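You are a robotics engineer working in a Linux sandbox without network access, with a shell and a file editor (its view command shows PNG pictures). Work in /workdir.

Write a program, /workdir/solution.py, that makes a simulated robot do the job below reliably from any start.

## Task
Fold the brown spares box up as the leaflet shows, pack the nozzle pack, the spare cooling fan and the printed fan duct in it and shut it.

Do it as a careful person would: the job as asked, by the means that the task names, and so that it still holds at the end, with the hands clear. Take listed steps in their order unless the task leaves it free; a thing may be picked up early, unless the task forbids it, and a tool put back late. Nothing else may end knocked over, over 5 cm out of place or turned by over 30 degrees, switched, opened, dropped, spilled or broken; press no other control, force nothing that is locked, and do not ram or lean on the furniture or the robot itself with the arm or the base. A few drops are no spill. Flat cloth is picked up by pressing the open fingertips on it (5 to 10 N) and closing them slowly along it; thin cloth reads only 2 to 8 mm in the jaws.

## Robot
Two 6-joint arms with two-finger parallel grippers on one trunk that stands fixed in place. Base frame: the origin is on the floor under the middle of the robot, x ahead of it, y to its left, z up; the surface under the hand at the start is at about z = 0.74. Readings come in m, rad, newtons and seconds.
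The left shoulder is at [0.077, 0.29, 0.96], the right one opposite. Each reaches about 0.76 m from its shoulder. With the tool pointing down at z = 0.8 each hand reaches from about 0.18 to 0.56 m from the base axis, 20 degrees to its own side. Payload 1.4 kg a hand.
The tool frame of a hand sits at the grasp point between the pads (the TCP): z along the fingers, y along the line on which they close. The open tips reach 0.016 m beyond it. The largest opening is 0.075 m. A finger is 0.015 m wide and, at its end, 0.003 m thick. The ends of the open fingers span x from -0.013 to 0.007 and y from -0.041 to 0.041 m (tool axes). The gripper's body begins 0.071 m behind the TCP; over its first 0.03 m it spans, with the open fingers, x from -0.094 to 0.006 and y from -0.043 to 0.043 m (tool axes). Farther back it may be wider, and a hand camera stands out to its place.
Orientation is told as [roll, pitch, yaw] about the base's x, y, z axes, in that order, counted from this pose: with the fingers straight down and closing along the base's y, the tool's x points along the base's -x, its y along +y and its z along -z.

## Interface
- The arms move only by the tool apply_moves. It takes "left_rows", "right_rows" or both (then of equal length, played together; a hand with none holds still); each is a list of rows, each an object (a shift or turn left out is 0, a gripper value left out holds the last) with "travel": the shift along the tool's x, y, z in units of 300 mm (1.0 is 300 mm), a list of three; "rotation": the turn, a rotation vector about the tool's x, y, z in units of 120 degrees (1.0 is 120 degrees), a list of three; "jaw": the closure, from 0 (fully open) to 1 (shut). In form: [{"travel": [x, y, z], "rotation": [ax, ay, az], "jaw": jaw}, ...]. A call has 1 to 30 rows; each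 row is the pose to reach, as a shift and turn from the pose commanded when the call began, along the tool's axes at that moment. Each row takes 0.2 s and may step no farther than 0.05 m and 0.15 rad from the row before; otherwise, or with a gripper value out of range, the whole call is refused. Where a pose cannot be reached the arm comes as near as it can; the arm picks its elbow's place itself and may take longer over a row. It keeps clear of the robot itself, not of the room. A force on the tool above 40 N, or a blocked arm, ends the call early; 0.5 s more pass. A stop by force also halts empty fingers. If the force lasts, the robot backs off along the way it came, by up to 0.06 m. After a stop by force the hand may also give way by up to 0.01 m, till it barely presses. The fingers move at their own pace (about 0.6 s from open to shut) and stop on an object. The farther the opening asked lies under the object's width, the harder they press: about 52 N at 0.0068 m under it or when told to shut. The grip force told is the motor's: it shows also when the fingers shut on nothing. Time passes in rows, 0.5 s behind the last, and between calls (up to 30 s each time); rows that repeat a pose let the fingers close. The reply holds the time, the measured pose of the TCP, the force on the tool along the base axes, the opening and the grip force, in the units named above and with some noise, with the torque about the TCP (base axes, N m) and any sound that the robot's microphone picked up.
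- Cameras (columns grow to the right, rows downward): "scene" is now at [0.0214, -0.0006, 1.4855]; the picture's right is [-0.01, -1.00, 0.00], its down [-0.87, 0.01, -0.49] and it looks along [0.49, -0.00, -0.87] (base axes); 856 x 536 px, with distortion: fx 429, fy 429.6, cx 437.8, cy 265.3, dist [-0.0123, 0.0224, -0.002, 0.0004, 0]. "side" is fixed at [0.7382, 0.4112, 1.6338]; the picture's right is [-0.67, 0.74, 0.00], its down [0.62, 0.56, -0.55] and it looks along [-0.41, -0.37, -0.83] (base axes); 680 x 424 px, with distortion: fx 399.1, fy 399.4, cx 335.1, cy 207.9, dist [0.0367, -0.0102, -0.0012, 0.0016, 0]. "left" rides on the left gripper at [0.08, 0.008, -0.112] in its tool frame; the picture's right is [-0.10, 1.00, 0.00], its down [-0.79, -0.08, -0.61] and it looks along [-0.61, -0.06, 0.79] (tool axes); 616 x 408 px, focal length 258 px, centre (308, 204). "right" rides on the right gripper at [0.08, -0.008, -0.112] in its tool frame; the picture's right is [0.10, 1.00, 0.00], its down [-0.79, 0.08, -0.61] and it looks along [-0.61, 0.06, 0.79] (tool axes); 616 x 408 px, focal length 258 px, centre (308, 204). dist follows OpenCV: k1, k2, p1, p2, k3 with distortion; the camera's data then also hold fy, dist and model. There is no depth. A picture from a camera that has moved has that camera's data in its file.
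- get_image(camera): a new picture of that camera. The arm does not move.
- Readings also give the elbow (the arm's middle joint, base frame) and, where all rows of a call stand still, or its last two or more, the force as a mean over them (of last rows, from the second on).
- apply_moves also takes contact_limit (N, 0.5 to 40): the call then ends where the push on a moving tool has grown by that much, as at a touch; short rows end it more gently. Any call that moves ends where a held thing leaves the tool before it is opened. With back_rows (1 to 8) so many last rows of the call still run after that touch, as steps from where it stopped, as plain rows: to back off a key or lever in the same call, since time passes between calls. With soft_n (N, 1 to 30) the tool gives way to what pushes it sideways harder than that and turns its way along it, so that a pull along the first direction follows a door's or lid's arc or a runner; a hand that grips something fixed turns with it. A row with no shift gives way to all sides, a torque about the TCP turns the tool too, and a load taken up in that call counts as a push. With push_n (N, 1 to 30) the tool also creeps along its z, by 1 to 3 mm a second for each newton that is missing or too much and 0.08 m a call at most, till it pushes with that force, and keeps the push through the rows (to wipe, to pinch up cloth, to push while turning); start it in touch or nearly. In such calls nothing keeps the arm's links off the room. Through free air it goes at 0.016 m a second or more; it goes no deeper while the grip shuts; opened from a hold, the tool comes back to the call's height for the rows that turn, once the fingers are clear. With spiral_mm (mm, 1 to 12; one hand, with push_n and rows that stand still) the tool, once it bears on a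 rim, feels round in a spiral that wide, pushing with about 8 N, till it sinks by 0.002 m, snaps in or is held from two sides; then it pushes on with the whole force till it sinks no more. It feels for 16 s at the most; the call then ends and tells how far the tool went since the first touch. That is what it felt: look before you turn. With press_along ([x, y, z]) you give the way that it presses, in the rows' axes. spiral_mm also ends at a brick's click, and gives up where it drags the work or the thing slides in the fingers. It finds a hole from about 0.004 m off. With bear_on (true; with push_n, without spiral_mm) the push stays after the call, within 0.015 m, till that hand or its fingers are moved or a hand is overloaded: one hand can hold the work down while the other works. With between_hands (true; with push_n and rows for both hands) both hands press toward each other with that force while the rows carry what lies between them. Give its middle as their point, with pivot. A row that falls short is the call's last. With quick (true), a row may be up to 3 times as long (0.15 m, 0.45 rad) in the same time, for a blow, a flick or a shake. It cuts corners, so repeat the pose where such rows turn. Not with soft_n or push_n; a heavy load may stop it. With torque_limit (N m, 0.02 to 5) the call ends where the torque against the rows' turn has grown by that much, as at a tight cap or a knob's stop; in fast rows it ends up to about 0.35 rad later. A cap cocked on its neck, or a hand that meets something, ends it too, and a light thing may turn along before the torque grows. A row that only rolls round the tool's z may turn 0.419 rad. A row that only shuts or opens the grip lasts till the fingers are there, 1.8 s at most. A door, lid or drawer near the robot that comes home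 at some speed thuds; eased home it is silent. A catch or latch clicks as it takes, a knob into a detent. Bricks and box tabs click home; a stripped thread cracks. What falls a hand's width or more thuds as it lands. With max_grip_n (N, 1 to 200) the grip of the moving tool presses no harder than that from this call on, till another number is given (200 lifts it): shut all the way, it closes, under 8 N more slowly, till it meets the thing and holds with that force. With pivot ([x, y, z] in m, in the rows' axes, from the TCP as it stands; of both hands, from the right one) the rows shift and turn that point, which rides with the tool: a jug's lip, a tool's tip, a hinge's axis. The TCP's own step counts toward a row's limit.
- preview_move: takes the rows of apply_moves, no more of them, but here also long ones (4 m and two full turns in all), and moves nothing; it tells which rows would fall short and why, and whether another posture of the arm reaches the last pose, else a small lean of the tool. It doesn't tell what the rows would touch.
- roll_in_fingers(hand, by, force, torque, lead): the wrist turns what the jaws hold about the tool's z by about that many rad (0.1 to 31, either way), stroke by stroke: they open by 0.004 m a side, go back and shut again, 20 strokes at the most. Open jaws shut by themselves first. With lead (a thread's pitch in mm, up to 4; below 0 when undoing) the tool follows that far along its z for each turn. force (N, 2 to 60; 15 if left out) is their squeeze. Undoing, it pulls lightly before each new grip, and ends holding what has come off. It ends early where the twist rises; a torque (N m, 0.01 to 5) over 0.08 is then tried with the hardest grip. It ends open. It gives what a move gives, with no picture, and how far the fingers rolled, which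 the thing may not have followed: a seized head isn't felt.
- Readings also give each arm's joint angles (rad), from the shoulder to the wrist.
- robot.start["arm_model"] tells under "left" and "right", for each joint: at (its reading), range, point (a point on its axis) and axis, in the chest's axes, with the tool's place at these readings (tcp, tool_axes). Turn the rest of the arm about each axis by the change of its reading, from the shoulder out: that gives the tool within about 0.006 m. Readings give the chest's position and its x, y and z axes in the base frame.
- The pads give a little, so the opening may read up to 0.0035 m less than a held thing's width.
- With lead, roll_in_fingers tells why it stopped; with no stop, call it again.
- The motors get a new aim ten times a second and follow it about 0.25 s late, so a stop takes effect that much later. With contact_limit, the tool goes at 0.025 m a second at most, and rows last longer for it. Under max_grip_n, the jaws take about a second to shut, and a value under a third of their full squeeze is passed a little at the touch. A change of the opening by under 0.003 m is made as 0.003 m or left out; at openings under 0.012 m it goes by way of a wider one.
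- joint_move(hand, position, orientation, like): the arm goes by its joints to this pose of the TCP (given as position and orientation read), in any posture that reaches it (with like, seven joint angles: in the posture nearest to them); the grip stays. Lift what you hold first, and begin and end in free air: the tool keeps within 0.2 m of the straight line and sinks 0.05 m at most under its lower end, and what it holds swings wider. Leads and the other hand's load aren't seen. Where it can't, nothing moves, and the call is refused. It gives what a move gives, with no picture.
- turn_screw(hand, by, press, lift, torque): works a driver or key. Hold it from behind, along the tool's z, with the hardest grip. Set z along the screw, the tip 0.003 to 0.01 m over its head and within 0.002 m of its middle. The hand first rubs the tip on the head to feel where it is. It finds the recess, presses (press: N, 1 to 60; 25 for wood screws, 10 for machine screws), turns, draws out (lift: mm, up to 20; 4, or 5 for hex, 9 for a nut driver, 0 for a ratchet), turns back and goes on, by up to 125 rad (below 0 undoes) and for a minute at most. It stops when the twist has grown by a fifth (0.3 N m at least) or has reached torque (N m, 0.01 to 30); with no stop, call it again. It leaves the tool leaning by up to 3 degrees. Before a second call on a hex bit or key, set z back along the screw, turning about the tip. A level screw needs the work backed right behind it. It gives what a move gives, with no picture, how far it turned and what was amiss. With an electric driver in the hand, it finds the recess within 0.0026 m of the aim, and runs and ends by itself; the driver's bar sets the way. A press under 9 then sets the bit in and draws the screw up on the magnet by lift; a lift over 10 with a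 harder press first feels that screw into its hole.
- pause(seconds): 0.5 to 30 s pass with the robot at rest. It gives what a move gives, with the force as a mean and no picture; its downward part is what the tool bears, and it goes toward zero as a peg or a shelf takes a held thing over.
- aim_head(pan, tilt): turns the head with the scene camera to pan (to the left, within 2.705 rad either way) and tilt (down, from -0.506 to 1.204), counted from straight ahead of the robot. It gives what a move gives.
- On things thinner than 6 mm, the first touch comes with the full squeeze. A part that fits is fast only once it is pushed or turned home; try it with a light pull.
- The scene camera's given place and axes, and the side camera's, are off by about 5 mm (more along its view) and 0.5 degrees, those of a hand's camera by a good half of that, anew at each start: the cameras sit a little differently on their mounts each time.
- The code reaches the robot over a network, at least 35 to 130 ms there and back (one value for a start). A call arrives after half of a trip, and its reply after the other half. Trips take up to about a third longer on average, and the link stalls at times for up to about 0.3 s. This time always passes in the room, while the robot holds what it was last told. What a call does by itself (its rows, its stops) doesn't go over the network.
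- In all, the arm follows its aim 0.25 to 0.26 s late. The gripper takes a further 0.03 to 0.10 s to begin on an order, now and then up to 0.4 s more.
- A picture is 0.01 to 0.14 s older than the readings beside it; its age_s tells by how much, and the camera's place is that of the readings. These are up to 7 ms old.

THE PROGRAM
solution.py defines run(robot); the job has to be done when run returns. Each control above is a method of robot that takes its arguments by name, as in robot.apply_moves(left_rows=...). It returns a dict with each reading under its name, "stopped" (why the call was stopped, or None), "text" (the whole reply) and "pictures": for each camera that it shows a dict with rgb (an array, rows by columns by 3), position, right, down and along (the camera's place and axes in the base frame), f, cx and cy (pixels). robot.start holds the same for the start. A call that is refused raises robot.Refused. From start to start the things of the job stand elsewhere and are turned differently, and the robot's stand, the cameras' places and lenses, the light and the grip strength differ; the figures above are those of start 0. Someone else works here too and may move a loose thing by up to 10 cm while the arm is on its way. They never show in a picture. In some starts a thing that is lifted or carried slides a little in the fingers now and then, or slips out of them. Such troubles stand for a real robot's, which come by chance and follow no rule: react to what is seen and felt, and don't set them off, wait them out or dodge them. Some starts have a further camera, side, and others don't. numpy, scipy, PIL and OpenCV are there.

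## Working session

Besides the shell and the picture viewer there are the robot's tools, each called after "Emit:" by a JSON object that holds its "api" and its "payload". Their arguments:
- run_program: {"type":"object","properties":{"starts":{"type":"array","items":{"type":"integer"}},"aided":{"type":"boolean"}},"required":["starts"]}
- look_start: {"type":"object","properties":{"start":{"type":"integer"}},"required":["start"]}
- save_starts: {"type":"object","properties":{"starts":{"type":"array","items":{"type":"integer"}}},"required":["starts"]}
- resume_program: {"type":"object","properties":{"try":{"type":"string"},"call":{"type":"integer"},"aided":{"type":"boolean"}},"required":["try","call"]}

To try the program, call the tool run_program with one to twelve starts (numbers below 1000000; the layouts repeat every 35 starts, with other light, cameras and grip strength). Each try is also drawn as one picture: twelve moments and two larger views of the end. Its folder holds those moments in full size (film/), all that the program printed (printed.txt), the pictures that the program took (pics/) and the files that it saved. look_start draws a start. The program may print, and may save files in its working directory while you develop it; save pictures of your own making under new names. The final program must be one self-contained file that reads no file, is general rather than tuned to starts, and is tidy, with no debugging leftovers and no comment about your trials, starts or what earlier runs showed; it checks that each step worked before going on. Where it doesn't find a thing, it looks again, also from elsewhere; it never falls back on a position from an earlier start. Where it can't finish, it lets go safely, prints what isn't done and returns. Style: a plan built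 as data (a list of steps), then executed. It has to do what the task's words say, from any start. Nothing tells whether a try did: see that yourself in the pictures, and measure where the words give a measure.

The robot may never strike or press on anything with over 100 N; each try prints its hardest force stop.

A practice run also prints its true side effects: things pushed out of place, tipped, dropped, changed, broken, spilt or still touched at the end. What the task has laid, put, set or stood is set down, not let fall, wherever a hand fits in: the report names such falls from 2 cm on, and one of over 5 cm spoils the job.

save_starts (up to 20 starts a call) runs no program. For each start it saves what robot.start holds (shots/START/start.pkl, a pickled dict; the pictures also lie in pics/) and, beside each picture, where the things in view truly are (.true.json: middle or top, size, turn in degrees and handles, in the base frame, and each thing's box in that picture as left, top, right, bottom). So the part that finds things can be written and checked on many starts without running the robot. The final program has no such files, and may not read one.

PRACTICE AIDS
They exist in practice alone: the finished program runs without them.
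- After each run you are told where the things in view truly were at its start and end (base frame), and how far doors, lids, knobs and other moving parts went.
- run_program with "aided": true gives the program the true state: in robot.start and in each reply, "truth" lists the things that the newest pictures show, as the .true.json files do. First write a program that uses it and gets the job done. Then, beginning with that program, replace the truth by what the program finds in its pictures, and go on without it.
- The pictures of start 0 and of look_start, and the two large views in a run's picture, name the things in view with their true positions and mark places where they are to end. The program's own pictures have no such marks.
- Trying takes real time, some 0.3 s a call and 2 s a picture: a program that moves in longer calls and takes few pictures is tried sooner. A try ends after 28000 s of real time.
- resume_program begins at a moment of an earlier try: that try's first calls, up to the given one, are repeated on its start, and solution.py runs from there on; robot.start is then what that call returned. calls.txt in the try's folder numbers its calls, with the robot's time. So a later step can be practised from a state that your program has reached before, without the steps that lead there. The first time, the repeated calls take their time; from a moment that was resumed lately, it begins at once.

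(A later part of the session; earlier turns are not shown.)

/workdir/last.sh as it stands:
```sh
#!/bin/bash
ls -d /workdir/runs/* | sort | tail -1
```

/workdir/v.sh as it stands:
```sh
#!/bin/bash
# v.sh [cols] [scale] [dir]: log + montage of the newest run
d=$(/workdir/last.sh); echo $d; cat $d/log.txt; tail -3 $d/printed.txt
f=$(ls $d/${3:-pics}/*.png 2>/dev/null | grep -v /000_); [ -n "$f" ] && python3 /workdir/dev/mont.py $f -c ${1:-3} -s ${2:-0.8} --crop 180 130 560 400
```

```bash
cd /workdir && ./v.sh 2 0.8 ov
```

```text
/workdir/runs/058_start0
    look 352 right 195/320 0.6,0.9,0.4 sideL=93/89 fearL=85/90 front=96/89
  tuck 63,61,91
358 flap -0.3,2.2,-1.1 l:1,31,71 e 1,0,2 dR -0,-1,0 F -0,2,4 g56/1 | r:0,-76,65 e 0,-4,-3 dR -1,0,-0 F -3,-4,-1 g0/36 | box 2,-0,-0 y-0 t0 flap=80 top=88 back=90 lid=65 front=89 inner=91 bearL=91 fearL=90 wingL=93 sideL=89 wingR=103 sideR=89
363 flap -0.5,2.6,0.0 l:2,30,72 e 2,-1,3 dR -0,-1,0 F 1,3,3 g56/0 | r:1,-61,61 e 1,0,-3 dR 0,-0,-0 F 4,1,-1 g0/36 | box 2,-0,-0 y-0 t0 flap=102
364 down l:2,30,69 e 2,2,6 dR -1,-1,0 F -1,3,6 g56/2 | r:1,-57,53 e 1,3,0 dR 1,-0,0 F 3,1,-1 g0/36 | box 2,-0,-0 y-0 t0 flap=108 lid=68
365 up l:2,29,71 e 2,1,8 dR -1,-1,0 F -2,4,8 g56/2 | r:-0,-61,57 e -0,-1,-6 dR 0,0,-0 F -0,-1,-2 g0/36 | box 3,-2,-0 y-0 t0 flap=106 lid=66
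366 down l:2,29,69 e 2,1,9 dR -1,-1,0 F -2,4,10 g56/4 | r:0,-59,52 e 0,-1,-1 dR 0,0,-0 F 6,6,-3 g0/36 | box 3,-2,-0 y-0 t0 flap=108 lid=68
367 up l:2,28,70 e 2,0,10 dR -1,-1,-0 F -2,3,9 g56/2 | r:-0,-61,56 e -0,-3,-7 dR -0,1,-0 F 7,6,-5 g0/36 | box 3,-3,-0 y-1 t0 lid=67
368 down l:3,28,68 e 3,1,9 dR -1,-1,-0 F -2,4,10 g56/3 | r:-0,-59,48 e -0,-3,-5 dR -1,0,-0 F 1,-1,-1 g0/36 | box 3,-3,-0 y-1 t0 lid=71
369 up l:2,29,65 e 2,2,6 dR -1,-1,0 F -1,4,7 g56/1 | r:-2,-61,58 e -2,-5,-5 dR -1,1,-0 F -0,-2,-2 g0/36 | box 3,-3,-0 y-1 t0 flap=106 back=89 lid=74
370 down l:4,29,60 e 4,2,1 dR 1,-1,1 F 1,3,6 g56/0 | r:-4,-63,47 e -4,-8,-6 dR -1,1,0 F 2,-1,-2 g0/36 | box 3,-3,-0 y-1 t0 flap=98 back=87 lid=85
371 up l:3,29,59 e 3,2,0 dR 1,-0,1 F 1,1,6 g56/1 | r:-5,-64,57 e -5,-9,-6 dR -2,2,-0 F -3,-5,-2 g0/37 | box 3,-3,-0 y-1 t0 flap=92
== mark tucked call 371 t=1088
372 out l:0,30,51 e 0,4,-1 dR 1,0,1 F 0,1,7 g56/2 | r:-2,-90,61 e -2,0,-1 dR 0,0,1 F 2,2,-0 g0/36 | box -0,-3,-0 y-0 t0 lid=95 flap=84
373 home l:0,29,51 e 0,3,1 dR 1,0,1 F -2,1,13 g57/3 | r:-2,-90,61 e -2,-0,-1 dR 0,0,1 F 3,2,0 g0/36 | box -0,-3,-0 y-0 t0 
375 off l:-0,100,63 e 0,-0,-0 dR 0,-0,0 F -0,-1,-1 g56/0 | r:-2,-90,61 e -2,-0,-1 dR 0,0,1 F 1,2,-0 g0/36 | box -0,-3,1 y-1 t0 
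376 end box -0,-3,1 y-1 t0 
377 end box -0,-3,1 y-1 t0 
378 end box -0,-3,1 y-1 t0 
    look 381 scene 352/458  fearL=85/90 back=91/88 lid=86/95
```

```bash
cd /workdir && wc -l src/*.py exp/*.py && ls runs | tail -5
```

```text
   76 src/00_head.py
  167 src/10_box.py
  145 src/20_arm.py
  125 src/30_vision.py
  165 src/40_belief.py
  104 src/45_room.py
  229 src/50_rig.py
  429 src/60_fold.py
  112 exp/_dev.py
    8 exp/e0.py
    5 exp/e1.py
    5 exp/e2.py
    9 exp/e3.py
    5 exp/e4.py
   13 exp/e5.py
    7 exp/e6.py
    4 exp/e7.py
 1608 total
054_start0
055_start0
056_start0
057_start0
058_start0
```

```bash
cd /workdir && cat src/00_head.py src/10_box.py src/20_arm.py src/30_vision.py src/40_belief.py
```

```text
"""Fold the spares box as its leaflet shows, pack the three spares in it and shut it."""
from functools import partial
from itertools import product

import cv2
import numpy as np
from scipy.spatial.transform import Rotation

HANDS = ("left", "right")
OTHER = {"left": "right", "right": "left"}
TABLE = 0.74
X, Y, Z = np.eye(3)


class Setback(Exception):
    """A step did not work out; the message says what is amiss."""


class Slipped(Setback):
    """What the fingers held has left them."""


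# ---------------------------------------------------------------- geometry

def sin(degrees):
    return np.sin(np.radians(degrees))


def cos(degrees):
    return np.cos(np.radians(degrees))


def norm(v):
    return np.linalg.norm(v, axis=-1)


def unit(v):
    v = np.asarray(v, float)
    return v / np.maximum(norm(v), 1e-12)[..., None]


def skew(a):
    return np.array([[0, -a[2], a[1]], [a[2], 0, -a[0]], [-a[1], a[0], 0.0]])


def turn(vector):
    """Rotation matrix of a rotation vector (rad)."""
    angle = np.sqrt(np.dot(vector, vector))
    if angle < 1e-9:
        return np.eye(3)
    k = skew(np.asarray(vector) / angle)
    return np.eye(3) + np.sin(angle) * k + (1 - np.cos(angle)) * k @ k


def about(axis, degrees):
    return turn(np.asarray(axis, float) * np.radians(degrees))


def rotvec(R):
    v = np.array([R[2, 1] - R[1, 2], R[0, 2] - R[2, 0], R[1, 0] - R[0, 1]]) / 2
    s, c = np.sqrt(v @ v), (R[0, 0] + R[1, 1] + R[2, 2] - 1) / 2
    if c < -0.99:
        return Rotation.from_matrix(R).as_rotvec()
    return v * (np.arctan2(s, c) / s if s > 1e-9 else 1.0)


def squared_up(columns):
    u, _, v = np.linalg.svd(np.array(columns, float).T)
    return u @ v


def read_pose(reply, hand):
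    turned = Rotation.from_euler("xyz", reply[hand + "_orientation"]).as_matrix()
    return np.array(reply[hand + "_position"], float), turned @ np.diag([-1.0, 1.0, -1.0])


# ---------------------------------------------------------------- the box's cutting pattern
# Box frame: origin in the middle of the bottom, x along its length, y toward the lid, z up.

CARD = 0.0028


def mirrored(points):
    return [(-x, y) for x, y in reversed(points)]


def whole(half):
    return half + mirrored(half)


SIDE = [(86.5, -65.7), (135.7, -65.7), (135.7, 65.7), (86.5, 65.7)]
FRONT_EAR = [(90, -125), (124.2, -125), (134, -105.7), (134, -65.7), (90, -65.7)]
BACK_EAR = [(90, 65.7), (134, 65.7), (134, 103.3), (123.7, 122), (90, 122)]
WING = [(82, 124.5), (91, 127), (100.4, 134.6), (110.8, 147.6), (122.5, 168), (122.5, 224), (82, 239)]

# name: panel it hangs on, middle of its crease, direction away from the crease, outline (mm, lying flat)
PANELS = {
    "base": (None, (0, 0), (0, 0), whole([(86.5, -69.1), (86.5, 69.2)])),
    "sideL": ("base", (-86.5, 0), (-1, 0), mirrored(SIDE)),
    "sideR": ("base", (86.5, 0), (1, 0), SIDE),
    "fearL": ("sideL", (-112, -65.7), (0, -1), mirrored(FRONT_EAR)),
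    "fearR": ("sideR", (112, -65.7), (0, -1), FRONT_EAR),
    "bearL": ("sideL", (-112, 65.7), (0, 1), mirrored(BACK_EAR)),
    "bearR": ("sideR", (112, 65.7), (0, 1), BACK_EAR),
    "front": ("base", (0, -69.1), (0, -1), whole([(86.5, -118), (86.5, -69.1)])),
    "top": ("front", (0, -118), (0, -1), whole([(84, -124.7), (84, -118)])),
    "inner": ("top", (0, -124.7), (0, -1), whole([(81, -171.5), (84, -124.7)])),
    "back": ("base", (0, 69.2), (0, 1), whole([(86.5, 69.2), (86.5, 118.1)])),
    "lid": ("back", (0, 118.1), (0, 1), whole([(82.4, 118.1), (82.4, 246.2)])),
    "wingL": ("lid", (-82, 182), (-1, 0), mirrored(WING)),
    "wingR": ("lid", (82, 182), (1, 0), WING),
    "flap": ("lid", (0, 246.2), (0, 1), whole([(77, 246.2), (65.5, 286)])),
}
NAMES = list(PANELS)
INDEX = {name: i for i, name in enumerate(NAMES)}
PARENT = [INDEX.get(p[0], -1) for p in PANELS.values()]
PIVOT = np.array([(*p[1], 0) for p in PANELS.values()]) / 1000
AWAY = np.array([(*p[2], 0) for p in PANELS.values()], float)
AXIS = np.cross(AWAY, Z)
OUTLINE = [np.array(p[3]) / 1000 for p in PANELS.values()]


def carried():
    """carried()[i, j]: folding crease i moves panel j."""
    table = np.eye(len(NAMES), dtype=bool)
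    for j in range(1, len(NAMES)):
        table[:, j] |= table[:, PARENT[j]]
    return table


def moved_by(name):
    return [other for other, moved in zip(NAMES, CARRIES[INDEX[name]]) if moved]


def half_planes(outline):
    along = np.roll(outline, -1, 0) - outline
    normals = unit(np.stack([along[:, 1], -along[:, 0]], 1))
    return normals, (normals * outline).sum(1)


CARRIES = carried()
BOUNDS = [half_planes(o) for o in OUTLINE]


def edge_samples(step=0.004):
    """Points along all panel edges: panel number, place, outward normal."""
    rows = []
    for i, outline in enumerate(OUTLINE):
        for a, b, normal in zip(outline, np.roll(outline, -1, 0), BOUNDS[i][0]):
            count = max(1, int(norm(b - a) / step))
            for share in (np.arange(count) + 0.5) / count:
                p = a + (b - a) * share
                on_tab = NAMES[i] == "inner" and p[1] < -0.171 and 0.032 < abs(p[0]) < 0.065
                rows.append((i, *(p + normal * 0.0025 * on_tab), 0, *normal, 0))
    rows = np.array(rows)
    return rows[:, 0].astype(int), rows[:, 1:4], rows[:, 4:7]


EDGE_PANEL, EDGE_POINT, EDGE_NORMAL = edge_samples()


class Box:
    """The box at one pose with one set of crease angles (rad)."""

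    def __init__(self, p, R, angles):
        self.p, self.R, self.angles = np.array(p, float), R, np.array(angles, float)
        turns, shifts = [R], [self.p]
        for i in range(1, len(NAMES)):
            fold = turn(AXIS[i] * angles[i])
            turns.append(turns[PARENT[i]] @ fold)
            shifts.append(turns[PARENT[i]] @ (PIVOT[i] - fold @ PIVOT[i]) + shifts[PARENT[i]])
        self.turns, self.shifts = np.array(turns), np.array(shifts)

    def __getitem__(self, name):
        return np.degrees(self.angles[INDEX[name]])

    @property
    def yaw(self):
        return np.degrees(np.arctan2(self.R[1, 0], self.R[0, 0]))

    def folded(self, **degrees):
        angles = self.angles.copy()
        for name, angle in degrees.items():
            angles[INDEX[name]] = np.radians(angle)
        return Box(self.p, self.R, angles)

    def at(self, *mm, on="base"):
        """Where a point of the flat pattern (mm) now is."""
        return self.turns[INDEX[on]] @ np.array(mm) / 1000 + self.shifts[INDEX[on]]

    def corners(self, name):
        return OUTLINE[INDEX[name]] @ self.turns[INDEX[name], :, :2].T + self.shifts[INDEX[name]]

    def flat(self):
        """Names of the panels that lie on the table."""
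        return [name for i, name in enumerate(NAMES) if (abs(self.angles[CARRIES[:, i]]) < 0.1).all()]

    def cast(self, eye, points, skip=None):
        """First panel on the rays from eye through points, and how far along (1 is at the point)."""
        nearest, panel = np.full(len(points), np.inf), np.full(len(points), -1)
        for i, (normals, limits) in enumerate(BOUNDS):
            origin, rays = (eye - self.shifts[i]) @ self.turns[i], (points - eye) @ self.turns[i]
            share = (np.sign(origin[2]) * CARD / 2 - origin[2]) / np.where(abs(rays[:, 2]) < 1e-9, 1e-9, rays[:, 2])
            hit = (share > 0) & (share < nearest)
            hit &= ((origin[:2] + share[:, None] * rays[:, :2]) @ normals.T < limits).all(1)
            if skip is not None:
                hit &= skip != i
            nearest[hit], panel[hit] = share[hit], i
        return panel, nearest

    def distance(self, points, skip=()):
        """Distance of each point from the card."""
        least = np.full(points.shape[:-1], np.inf)
        for i, (normals, limits) in enumerate(BOUNDS):
            if NAMES[i] not in skip:
                local = (points - self.shifts[i]) @ self.turns[i]
                beside = norm(np.maximum(local[..., :2] @ normals.T - limits, 0))
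                least = np.minimum(least, np.hypot(beside, np.maximum(abs(local[..., 2]) - CARD / 2, 0)))
        return least


class Crease:
    """A place on a crease, with angles counted from the plane of the panel that it hangs on."""

    def __init__(self, box, name, along=0.0):
        i = INDEX[name]
        parent = box.turns[PARENT[i]]
        self.axis, self.out, self.up = parent @ AXIS[i], parent @ AWAY[i], parent[:, 2]
        self.origin = box.turns[i] @ (PIVOT[i] + abs(AXIS[i]) * along / 1000) + box.shifts[i]

    def way(self, angle):
        return self.out * cos(angle) + self.up * sin(angle)

    def at(self, radius, angle=0.0, above=0.0):
        """A point (mm) of the panel when it stands at this angle."""
        return self.origin + (self.way(angle) * radius + self.way(angle + 90) * above) / 1000

    def astride(self, angle, inner, pitch=0.0):
        """Tool axes with the hand out along the panel and the finger `inner` on its inner face."""
        z, y = -self.way(angle), inner * self.way(angle + 90)
        return np.column_stack([np.cross(y, z), y, z]) @ about(Y, pitch)


# ---------------------------------------------------------------- arms

JOINTS = [0, 1, 3, 4, 5, 6]                       # of the seven told, the third is fixed
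SERVO = np.array([80, 80, 80, 10, 10, 10.0])      # N m per rad
REACH = 0.016                                     # fingertips beyond the TCP
OPEN = 0.075

# What is estimated of an arm, with its spread at the outset.
ERRORS = {
    "zero": np.radians([1.5, 1.5, 1.5, 2, 2, 2]),                 # joint zeros
    "foot": np.array([0.007, 0.007, 0.005, 0.01, 0.01, 0.01]),    # place of the arm's foot
    "mount": np.array([0.003, 0.003, 0.003, 0.006, 0.006, 0.006]),  # hand camera
    "flex": np.array([1e-6, 0.0007, 0.0015, 0.004, 0.006, 1e-6]),   # rad per N m between motor and link
    "play": np.array([0.002, 0.0015, 0.0015, 0.003, 0.004, 0.004]),  # the rest, valid near one posture
}
USUAL_FLEX = np.array([0.001, 0.001, 0.0012, 0.012, 0.012, 0.012])
FRICTION = np.array([0.0032, 0.0062, 0.0055, 0.004, 0.0038, 0.0038])    # rad by which a joint trails
BACKLASH = np.array([0.003, 0, 0, 0, 0.001, 0.0005])


class Arm:
    """Kinematics of one arm, as read and as it truly is."""

    def __init__(self, hand, start):
        model, chest = start["arm_model"][hand], np.array(start["chest position"], float)
        self.hand = hand
        self.rest = np.array(model["at"])[JOINTS]
        self.limits = np.array(model["range"])[JOINTS].T
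        self.points = np.array(model["point"])[JOINTS] + chest
        self.axes = unit(np.array(model["axis"])[JOINTS])
        self.tcp, self.tool = np.array(model["tcp"]) + chest, squared_up(model["tool_axes"])
        self.skews = np.array([skew(a) for a in self.axes])
        self.errors = {name: np.zeros(6) for name in ERRORS}
        p, R = read_pose(start, hand)
        camera = Camera(start["pictures"][hand])
        self.eye, self.eye_axes = R.T @ (camera.p - p), R.T @ camera.R
        self.read(start)
        self.aim_here()
        self.adrift = False          # a stop leaves the commanded pose known only roughly

    def read(self, reply):
        self.q = np.array(reply[self.hand + "_joint angles"])[JOINTS]
        self.told = read_pose(reply, self.hand)
        self.gap = reply[self.hand + "_finger_gap"]
        self.grip = reply[self.hand + "_grip_force"]
        self.force = np.array(reply[self.hand + "_contact_force"])

    def aim_here(self):
        self.wanted, self.lead = self.q.copy(), np.zeros(6)
        self.aim, self.aim_pose = self.q.copy(), self.told

    def rows(self, path):
        """Rows that take the joints along the path, each aimed ahead by what its friction holds back."""
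        (origin, axes), rows = self.aim_pose, []
        for q, gap in path:
            self.lead = np.clip(self.lead + 2.5 * (q - self.wanted), -FRICTION, FRICTION)
            self.wanted, self.aim = q, np.clip(q + self.lead, self.limits[0] + 0.005, self.limits[1] - 0.005)
            p, R = self.aim_pose = self.chain(self.aim)[:2]
            rows.append({"travel": (axes.T @ (p - origin) / 0.3).tolist(),
                         "rotation": (rotvec(axes.T @ R) / np.radians(120)).tolist(),
                         "jaw": float(np.clip(1 - gap / OPEN, 0, 1))})
        return rows

    def facing(self, bearing):
        """An easy posture with the arm turned this way (rad)."""
        here = np.arctan2(*np.cross(self.axes[1], Z)[1::-1])
        first = self.rest[0] + (bearing - here) * np.sign(self.axes[0, 2])
        return np.array([first, 0.4, 1.4, 1.3, 1.57, 0.0])

    def chain(self, q):
        """TCP, tool axes, joint points and joint axes by the model alone."""
        d = (q - self.rest)[:, None, None]
        steps = np.eye(3) + np.sin(d) * self.skews + (1 - np.cos(d)) * self.skews @ self.skews
        R, t, points, axes = np.eye(3), np.zeros(3), np.empty((6, 3)), np.empty((6, 3))
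        for i in range(6):
            points[i], axes[i] = R @ self.points[i] + t, R @ self.axes[i]
            R = R @ steps[i]
            t = points[i] - R @ self.points[i]
        return R @ self.tcp + t, R @ self.tool, points, axes

    @staticmethod
    def jacobian(point, points, axes):
        r = point - points
        sweep = axes[:, [1, 2, 0]] * r[:, [2, 0, 1]] - axes[:, [2, 0, 1]] * r[:, [1, 2, 0]]
        return np.vstack([sweep.T, axes.T])

    def weight(self, q):
        """Torque of the arm's own weight on each joint."""
        _, R, at, axes = self.chain(q)
        places = np.array([at[0], (at[1] + at[2]) / 2, (at[2] + at[3]) / 2, (at[3] + at[4]) / 2, at[5],
                           at[5] + 0.04 * R[:, 2]])
        weights = 9.81 * np.array([0, 1.47, 0.98, 0.47, 0.4, 0.6])
        borne = np.cumsum(weights[::-1])[::-1, None]
        lever = np.cumsum((places * weights[:, None])[::-1], 0)[::-1] - borne * at
        return axes[:, 1] * lever[:, 0] - axes[:, 0] * lever[:, 1]

    def load(self, q, aim):
        return self.weight(q) - SERVO * (aim - q)

    def slip(self, q, aim):
        """How far the links stand from their motors."""
        e = self.errors
        slack = BACKLASH * np.tanh((aim - q) / 0.002)
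        return e["zero"] + e["play"] + (USUAL_FLEX + e["flex"]) * self.load(q, aim) - slack

    def true_chain(self, q, aim=None):
        p, R, points, axes = self.chain(q + self.slip(q, q if aim is None else aim))
        foot, tilt = self.points[0], turn(self.errors["foot"][3:])
        shift = foot + self.errors["foot"][:3]
        return tilt @ (p - foot) + shift, tilt @ R, (points - foot) @ tilt.T + shift, axes @ tilt.T

    def pose(self):
        return self.true_chain(self.q, self.aim)[:2]

    def solve(self, p, R, q, margin=0.03):
        """Readings at which the tool truly has this pose, and what is left to go (m)."""
        foot, tilt = self.points[0], turn(self.errors["foot"][3:])
        p, R = tilt.T @ (p - foot - self.errors["foot"][:3]) + foot, tilt.T @ R
        for _ in range(2):
            slip, last = self.slip(q, q), np.inf
            for _ in range(30):
< truncated lines 365-381 >
...an(point, points, axes).T @ np.r_[force, torque] * (1 / SERVO + USUAL_FLEX)

    def stiffness(self, point):
        """Force per shift at a point of the tool."""
        J = self.jacobian(point, *self.true_chain(self.q)[2:])[:3]
        return np.linalg.inv(J * (1 / SERVO + USUAL_FLEX) @ J.T)


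# ---------------------------------------------------------------- pictures

class Camera:
    def __init__(self, picture):
        self.p = np.array(picture["position"], float)
        self.R = squared_up([picture["right"], picture["down"], picture["along"]])
        self.told = self.p, self.R
        self.f = np.array([picture["f"], picture.get("fy", picture["f"])])
        self.centre = np.array([picture["cx"], picture["cy"]]) - 0.5
        self.dist = np.array(picture.get("dist", np.zeros(5)), float)
        self.image = cv2.GaussianBlur(np.asarray(picture["rgb"], np.float32), (0, 0), 0.6)
        self.size = np.array(self.image.shape[1::-1])

    def project(self, points):
        local = (points - self.p) @ self.R
        depth = np.maximum(local[..., 2], 1e-3)
        x, y = local[..., 0] / depth, local[..., 1] / depth
        k1, k2, p1, p2, k3 = self.dist
        r2 = np.minimum(x * x + y * y, 3)
        swell = 1 + k1 * r2 + k2 * r2 ** 2 + k3 * r2 ** 3
        return np.stack([x * swell + 2 * p1 * x * y + p2 * (r2 + 2 * x * x),
                         y * swell + p1 * (r2 + 2 * y * y) + 2 * p2 * x * y], -1) * self.f + self.centre

    def sees(self, points, border=4):
        uv = self.project(points)
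        ahead = (points - self.p) @ self.R[:, 2] > np.maximum(0.03, 0.45 * norm(points - self.p))
        return ahead & (uv > border).all(-1) & (uv < self.size - 1 - border).all(-1)

    def rays(self, uv):
        matrix = np.array([[self.f[0], 0, self.centre[0]], [0, self.f[1], self.centre[1]], [0, 0, 1]])
        flat = cv2.undistortPoints(np.array(uv, float).reshape(-1, 1, 2), matrix, self.dist).reshape(-1, 2)
        return np.c_[flat, np.ones(len(flat))] @ self.R.T

    def colours(self, uv):
        uv = uv.astype(np.float32)
        return cv2.remap(self.image, uv[..., 0], uv[..., 1], cv2.INTER_LINEAR, borderMode=cv2.BORDER_REPLICATE)

    def across(self, points, along, out):
        """For edge points: pixel, outward normal in the picture, and pixels outward per metre moved."""
        uv = self.project(points)
        tangent = self.project(points + along * 0.001) - uv
        normal = unit(np.stack([tangent[:, 1], -tangent[:, 0]], 1))
        scale = ((self.project(points + out * 0.001) - uv) * normal).sum(1)[:, None] * 1000
        return uv, normal * np.sign(scale), out * abs(scale)

    def profiles(self, uv, normal, reach):
        steps = np.arange(-reach, reach + 1.0)
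        return steps, self.colours(uv[:, None] + normal[:, None] * steps[:, None])


def warmth(rgb):
    """About 0.26 on card, 0 on grey things and below that on the mat, in light and shade alike."""
    return (2 * rgb[..., 0] - rgb[..., 1] - rgb[..., 2]) / (rgb.sum(-1) + 20)


def best_peaks(steps, slope, score, radius, least):
    """Offset of the best peak of slope in each profile; nan where there is none."""
    peak = np.pad((slope[:, 1:-1] >= slope[:, :-2]) & (slope[:, 1:-1] > slope[:, 2:]), ((0, 0), (1, 1)))
    score = score * peak * (abs(steps) <= radius[:, None])
    k = (score * np.exp(-0.5 * (steps / radius[:, None]) ** 2)).argmax(1).clip(1, len(steps) - 2)
    i = np.arange(len(k))
    before, top, after = slope[i, k - 1], slope[i, k], slope[i, k + 1]
    fine = np.clip(0.5 * (before - after) / np.minimum(before - 2 * top + after, -1e-6), -1, 1)
    return np.where(score[i, k] > least, steps[k] + fine, np.nan)


class Edges:
    """The box's edges that a camera should see."""

    def __init__(self, camera, box, hidden=None):
        turns, shifts = box.turns[EDGE_PANEL], box.shifts[EDGE_PANEL]
        eye = np.einsum("nij,ni->nj", turns, camera.p - shifts)
        face = np.sign(eye[:, 2]) * np.where(((eye - EDGE_POINT) * EDGE_NORMAL).sum(1) > 0, -1, 1)
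        points = np.einsum("nij,nj->ni", turns, EDGE_POINT + face[:, None] * Z * CARD / 2) + shifts
        normals = np.einsum("nij,nj->ni", turns, EDGE_NORMAL)
        along = np.cross(turns[:, :, 2], normals)
        out = np.cross(unit(points - camera.p), along)
        k = np.flatnonzero(camera.sees(points) & (norm(out) > 0.3))
        if hidden is not None:
            k = k[~hidden(camera.p, points[k])]
        points, along, out, distance = points[k], along[k], unit(out[k]), norm(points[k] - camera.p)
        outward = 0.004 * normals[k] + face[k, None] * turns[k, :, 2] * CARD / 2
        out *= np.sign((outward * out).sum(1))[:, None]
        pixel = out * (distance / camera.f[0])[:, None]
        _, near = box.cast(camera.p, points - 1.5 * pixel, EDGE_PANEL[k])
        behind, beyond = box.cast(camera.p, points + 3 * pixel)
        level = abs((box.turns[behind, :, 2] * turns[k, :, 2]).sum(1)) > 0.9
        keep = (np.minimum(near, beyond) > 1 - 0.003 / distance) & ~(level & (abs(beyond - 1) * distance < 0.012))
        self.camera, self.panel, self.on_card = camera, EDGE_PANEL[k[keep]], behind[keep] >= 0
        self.points = points[keep]
        self.uv, self.normal, self.pull = camera.across(points[keep], along[keep], out[keep])

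    def strengths(self, reach):
        steps, rgb = self.camera.profiles(self.uv, self.normal, reach + 4)
        light, warm = rgb.sum(-1), warmth(rgb)
        inside, outside = (warm[:, :-6] + warm[:, 1:-5]) / 2, (warm[:, 6:] + warm[:, 5:-1]) / 2
        tint = 2 * rgb[..., 0] - rgb[..., 1] - rgb[..., 2]
        fade, shade = tint[:, 2:-4] - tint[:, 4:-2], abs(light[:, 2:-4] - light[:, 4:-2])
        finger = (light[:, 6:] < 0.45 * light[:, :-6]) & (outside > -0.05)
        card = (inside > 0.13) & (inside < 0.42)
        against_room = np.where(card & (outside < 0.09) & ~finger, fade / (light[:, :-6] + 60), 0)
        against_card = np.where(card & (outside > 0.13), shade / (light[:, :-6] + light[:, 6:] + 60), 0)
        on_card = self.on_card[:, None]
        return steps[3:-3], np.where(on_card, shade, fade), np.where(on_card, against_card, against_room)

    def offsets(self, radius):
        """How many pixels farther out each edge is found; nan where it is not."""
        return best_peaks(*self.strengths(int(radius.max())), radius, 0.025)


FINGER_LINE = np.array([(7, 6.6, -8), (7, 2.7, 15), (6.6, 0, 15.7), (-5, 0, 16), (-14, 0, 6)]) / 1000


def finger_edges(gap):
    """Points and directions along the outline of both fingertips, in the tool frame."""
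    points, along = [], []
    for side in (-1, 1):
        line = (FINGER_LINE + Y * gap / 2) * [1, side, 1]
        for j, (a, b) in enumerate(zip(line, line[1:])):
            for share in [0.5] * 4 if j == 1 else np.linspace(0.2, 0.85, 5):
                points.append(a + (b - a) * share)
                along.append(unit(b - a) * side)
    return np.array(points), np.array(along)


# ---------------------------------------------------------------- what is known of box, arms and cameras

def layout():
    sizes = [("box", 6), ("creases", len(NAMES)), ("scene", 6)]
    sizes += [((hand, name), 6) for hand in HANDS for name in ERRORS]
    ends = np.cumsum([size for _, size in sizes])
    return {key: slice(end - size, end) for (key, size), end in zip(sizes, ends)}, ends[-1]


SLOT, STATES = layout()


class Belief:
    """A Kalman filter over the box's pose and creases and the errors of arms and cameras."""

    def __init__(self, arms):
        self.arms = arms
        self.box = Box([0.4, 0, TABLE + CARD / 2], np.eye(3), np.zeros(len(NAMES)))
        self.scene = np.zeros(6)
        self.P = np.eye(STATES) * 1e-12
        self.doubt(SLOT["scene"], [0.005, 0.005, 0.007, 0.009, 0.009, 0.009])
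        for hand in HANDS:
            for name, spread in ERRORS.items():
                self.doubt(SLOT[hand, name], spread)
        self.seen_at = {hand: arms[hand].q.copy() for hand in HANDS}

    def doubt(self, slot, spread):
        """Forget these states but for the given spread."""
        self.P[slot, :] = self.P[:, slot] = 0
        self.P[slot, slot] = np.diag(np.square(spread) + 1e-12)

    def place(self, x, y, yaw, shift=0.008, twist=2.0):
        """The box lies on the table about here."""
        self.box = Box([x, y, TABLE + CARD / 2], about(Z, yaw), self.box.angles)
        self.doubt(SLOT["box"], [shift, shift, 0.0003, 0.002, 0.002, np.radians(twist)])

    def loosen(self, shift, twist):
        """The box may have slid this far (m, degrees)."""
        self.P[SLOT["box"], SLOT["box"]] += np.diag([shift, shift, 0, 0, 0, np.radians(twist)]) ** 2

    def expect(self, spread, **degrees):
        self.box = self.box.folded(**degrees)
        for name in degrees:
            i = SLOT["creases"].start + INDEX[name]
            self.doubt(slice(i, i + 1), [np.radians(spread)])

    def spread(self, name):
        i = SLOT["creases"].start + INDEX[name]
        return np.degrees(np.sqrt(self.P[i, i]))

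    def snapshot(self):
        return self.box, self.scene, {hand: dict(arm.errors) for hand, arm in self.arms.items()}

    def shift_from(self, snapshot, dx):
        box, scene, errors = snapshot
        move = dx[SLOT["box"]]
        self.box = Box(box.p + move[:3], turn(move[3:]) @ box.R, box.angles + dx[SLOT["creases"]])
        self.scene = scene + dx[SLOT["scene"]]
        for hand, arm in self.arms.items():
            arm.errors = {name: errors[hand][name] + dx[SLOT[hand, name]] for name in ERRORS}

    def fade_play(self, hand):
        """What a picture told of an arm's play holds only near that posture."""
        arm, slot = self.arms[hand], SLOT[hand, "play"]
        kept = 0.9 * np.exp(-norm(arm.q - self.seen_at[hand]) / 0.3)
        self.P[slot, :] *= kept
        self.P[:, slot] *= kept
        self.P[slot, slot] += np.diag(ERRORS["play"] ** 2) * (1 - kept ** 2)
        arm.errors["play"] = arm.errors["play"] * kept
        self.seen_at[hand] = arm.q.copy()

    def set_camera(self, camera, name):
        """Put the camera where it truly is; return how it moves with each state."""
        J = np.zeros((6, STATES))
        if name not in HANDS:
            camera.p, camera.R = camera.told[0] + self.scene[:3], turn(self.scene[3:]) @ camera.told[1]
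            J[:, SLOT["scene"]] = np.eye(6)
            return J
        arm = self.arms[name]
        p, R, points, axes = arm.true_chain(arm.q, arm.aim)
        mount = arm.errors["mount"]
        camera.p, camera.R = p + R @ (arm.eye + mount[:3]), R @ turn(mount[3:]) @ arm.eye_axes
        joints = arm.jacobian(camera.p, points, axes)
        J[:, SLOT[name, "zero"]] = J[:, SLOT[name, "play"]] = joints
        J[:, SLOT[name, "flex"]] = joints * arm.load(arm.q, arm.aim)
        J[:, SLOT[name, "mount"]] = np.kron(np.eye(2), R)
        J[:, SLOT[name, "foot"]] = np.block([[np.eye(3), -skew(camera.p - points[0])], [np.zeros((3, 3)), np.eye(3)]])
        return J

    def box_rows(self, edges, camera_moves):
        """Pixels that each edge point moves outward per unit of each state."""
        box, pull, points = self.box, edges.pull, edges.points
        H = -np.c_[pull, np.cross(points - edges.camera.p, pull)] @ camera_moves
        H[:, SLOT["box"]] += np.c_[pull, np.cross(points - box.p, pull)]
        for i in range(1, len(NAMES)):
            pivot, axis = box.turns[i] @ PIVOT[i] + box.shifts[i], box.turns[i] @ AXIS[i]
            H[:, SLOT["creases"].start + i] = np.cross(points - pivot, pull) @ axis * CARRIES[i, edges.panel]
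        return H

    def refine(self, measure, radii):
        """Fit the states to what measure(radius, P) finds, searching ever more narrowly."""
        start, dx, P = self.snapshot(), np.zeros(STATES), self.P
        prior = np.linalg.inv(self.P)
        for radius in radii:
            H, offsets, noise, searched = measure(radius, self.P)
            found = np.isfinite(offsets)
            H, offsets, noise, step = H[found], offsets[found], noise[found], np.zeros(STATES)
            for _ in range(5):
                weight = 1 / (1 + ((offsets - H @ step) / np.maximum(0.7, searched[found] / 4)) ** 2) / noise ** 2
                P = np.linalg.inv(H.T * weight @ H + prior)
                step = P @ (H.T * weight @ offsets - prior @ dx)
            dx = dx + step
            self.shift_from(start, dx)
        self.P = (P + P.T) / 2

    def see_box(self, camera, name, hidden=None):
        """Take in a picture; return the box's edges and which of them are where they should be."""
        def measure(radius, P):
            camera_moves = self.set_camera(camera, name)
            edges = Edges(camera, self.box, hidden)
            if len(edges.uv) == 0:
                return np.zeros((0, STATES)), np.zeros(0), np.zeros(0), np.zeros(0)
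            H = self.box_rows(edges, camera_moves)
            searched = np.clip(2.5 * np.sqrt((H @ P * H).sum(1)), 3, radius)
            return H, edges.offsets(searched), np.where(edges.on_card, 2.0, 1.0), searched

        self.refine(measure, (40, 28, 20, 14, 9, 6, 4, 3, 3) if name in HANDS else (12, 9, 6, 4, 3, 3))
        self.set_camera(camera, name)
        edges = Edges(camera, self.box, hidden)
        return edges, abs(edges.offsets(np.full(len(edges.uv), 3))) < 1.5 if len(edges.uv) else np.zeros(0, bool)

    def see_best(self, camera, name, guesses, hidden):
        """Take in a picture under that one of several guesses which it bears out best."""
        start, P, results = self.snapshot(), self.P, []
        for guess in guesses:
            self.shift_from(start, np.zeros(STATES))
            self.P = P.copy()
            guess()
            edges, fits = self.see_box(camera, name, hidden)
            results.append((fits.sum() - 0.5 * (~fits).sum(), self.snapshot(), self.P, edges, fits))
        _, best, self.P, edges, fits = max(results, key=lambda result: result[0])
        self.shift_from(best, np.zeros(STATES))
        return edges, fits

    def see_fingers(self, camera, hand):
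        """The open fingertips show how the hand's camera sits on its mount."""
        arm = self.arms[hand]
        tips, along = finger_edges(arm.gap)

        def measure(radius, _):
            self.set_camera(camera, hand)
            p, R = arm.pose()
            points = tips @ R.T + p
            uv, normal, pull = camera.across(points, along @ R.T, unit(np.cross(points - camera.p, along @ R.T)))
            steps, rgb = camera.profiles(uv, normal, radius + 2)
            light, searched = rgb.sum(-1), np.full(len(uv), radius)
            slope = light[:, 2:] - light[:, :-2]
            H = np.zeros((len(uv), STATES))
            H[:, SLOT[hand, "mount"]] = -np.c_[pull @ R, np.cross(points - camera.p, pull) @ R]
            offsets = best_peaks(steps[1:-1], slope, slope / (light[:, :-2] + 60), searched, 0.2)
            return H, offsets, np.full(len(uv), 0.8), searched

        self.refine(measure, (14, 9, 5, 3, 3))
```

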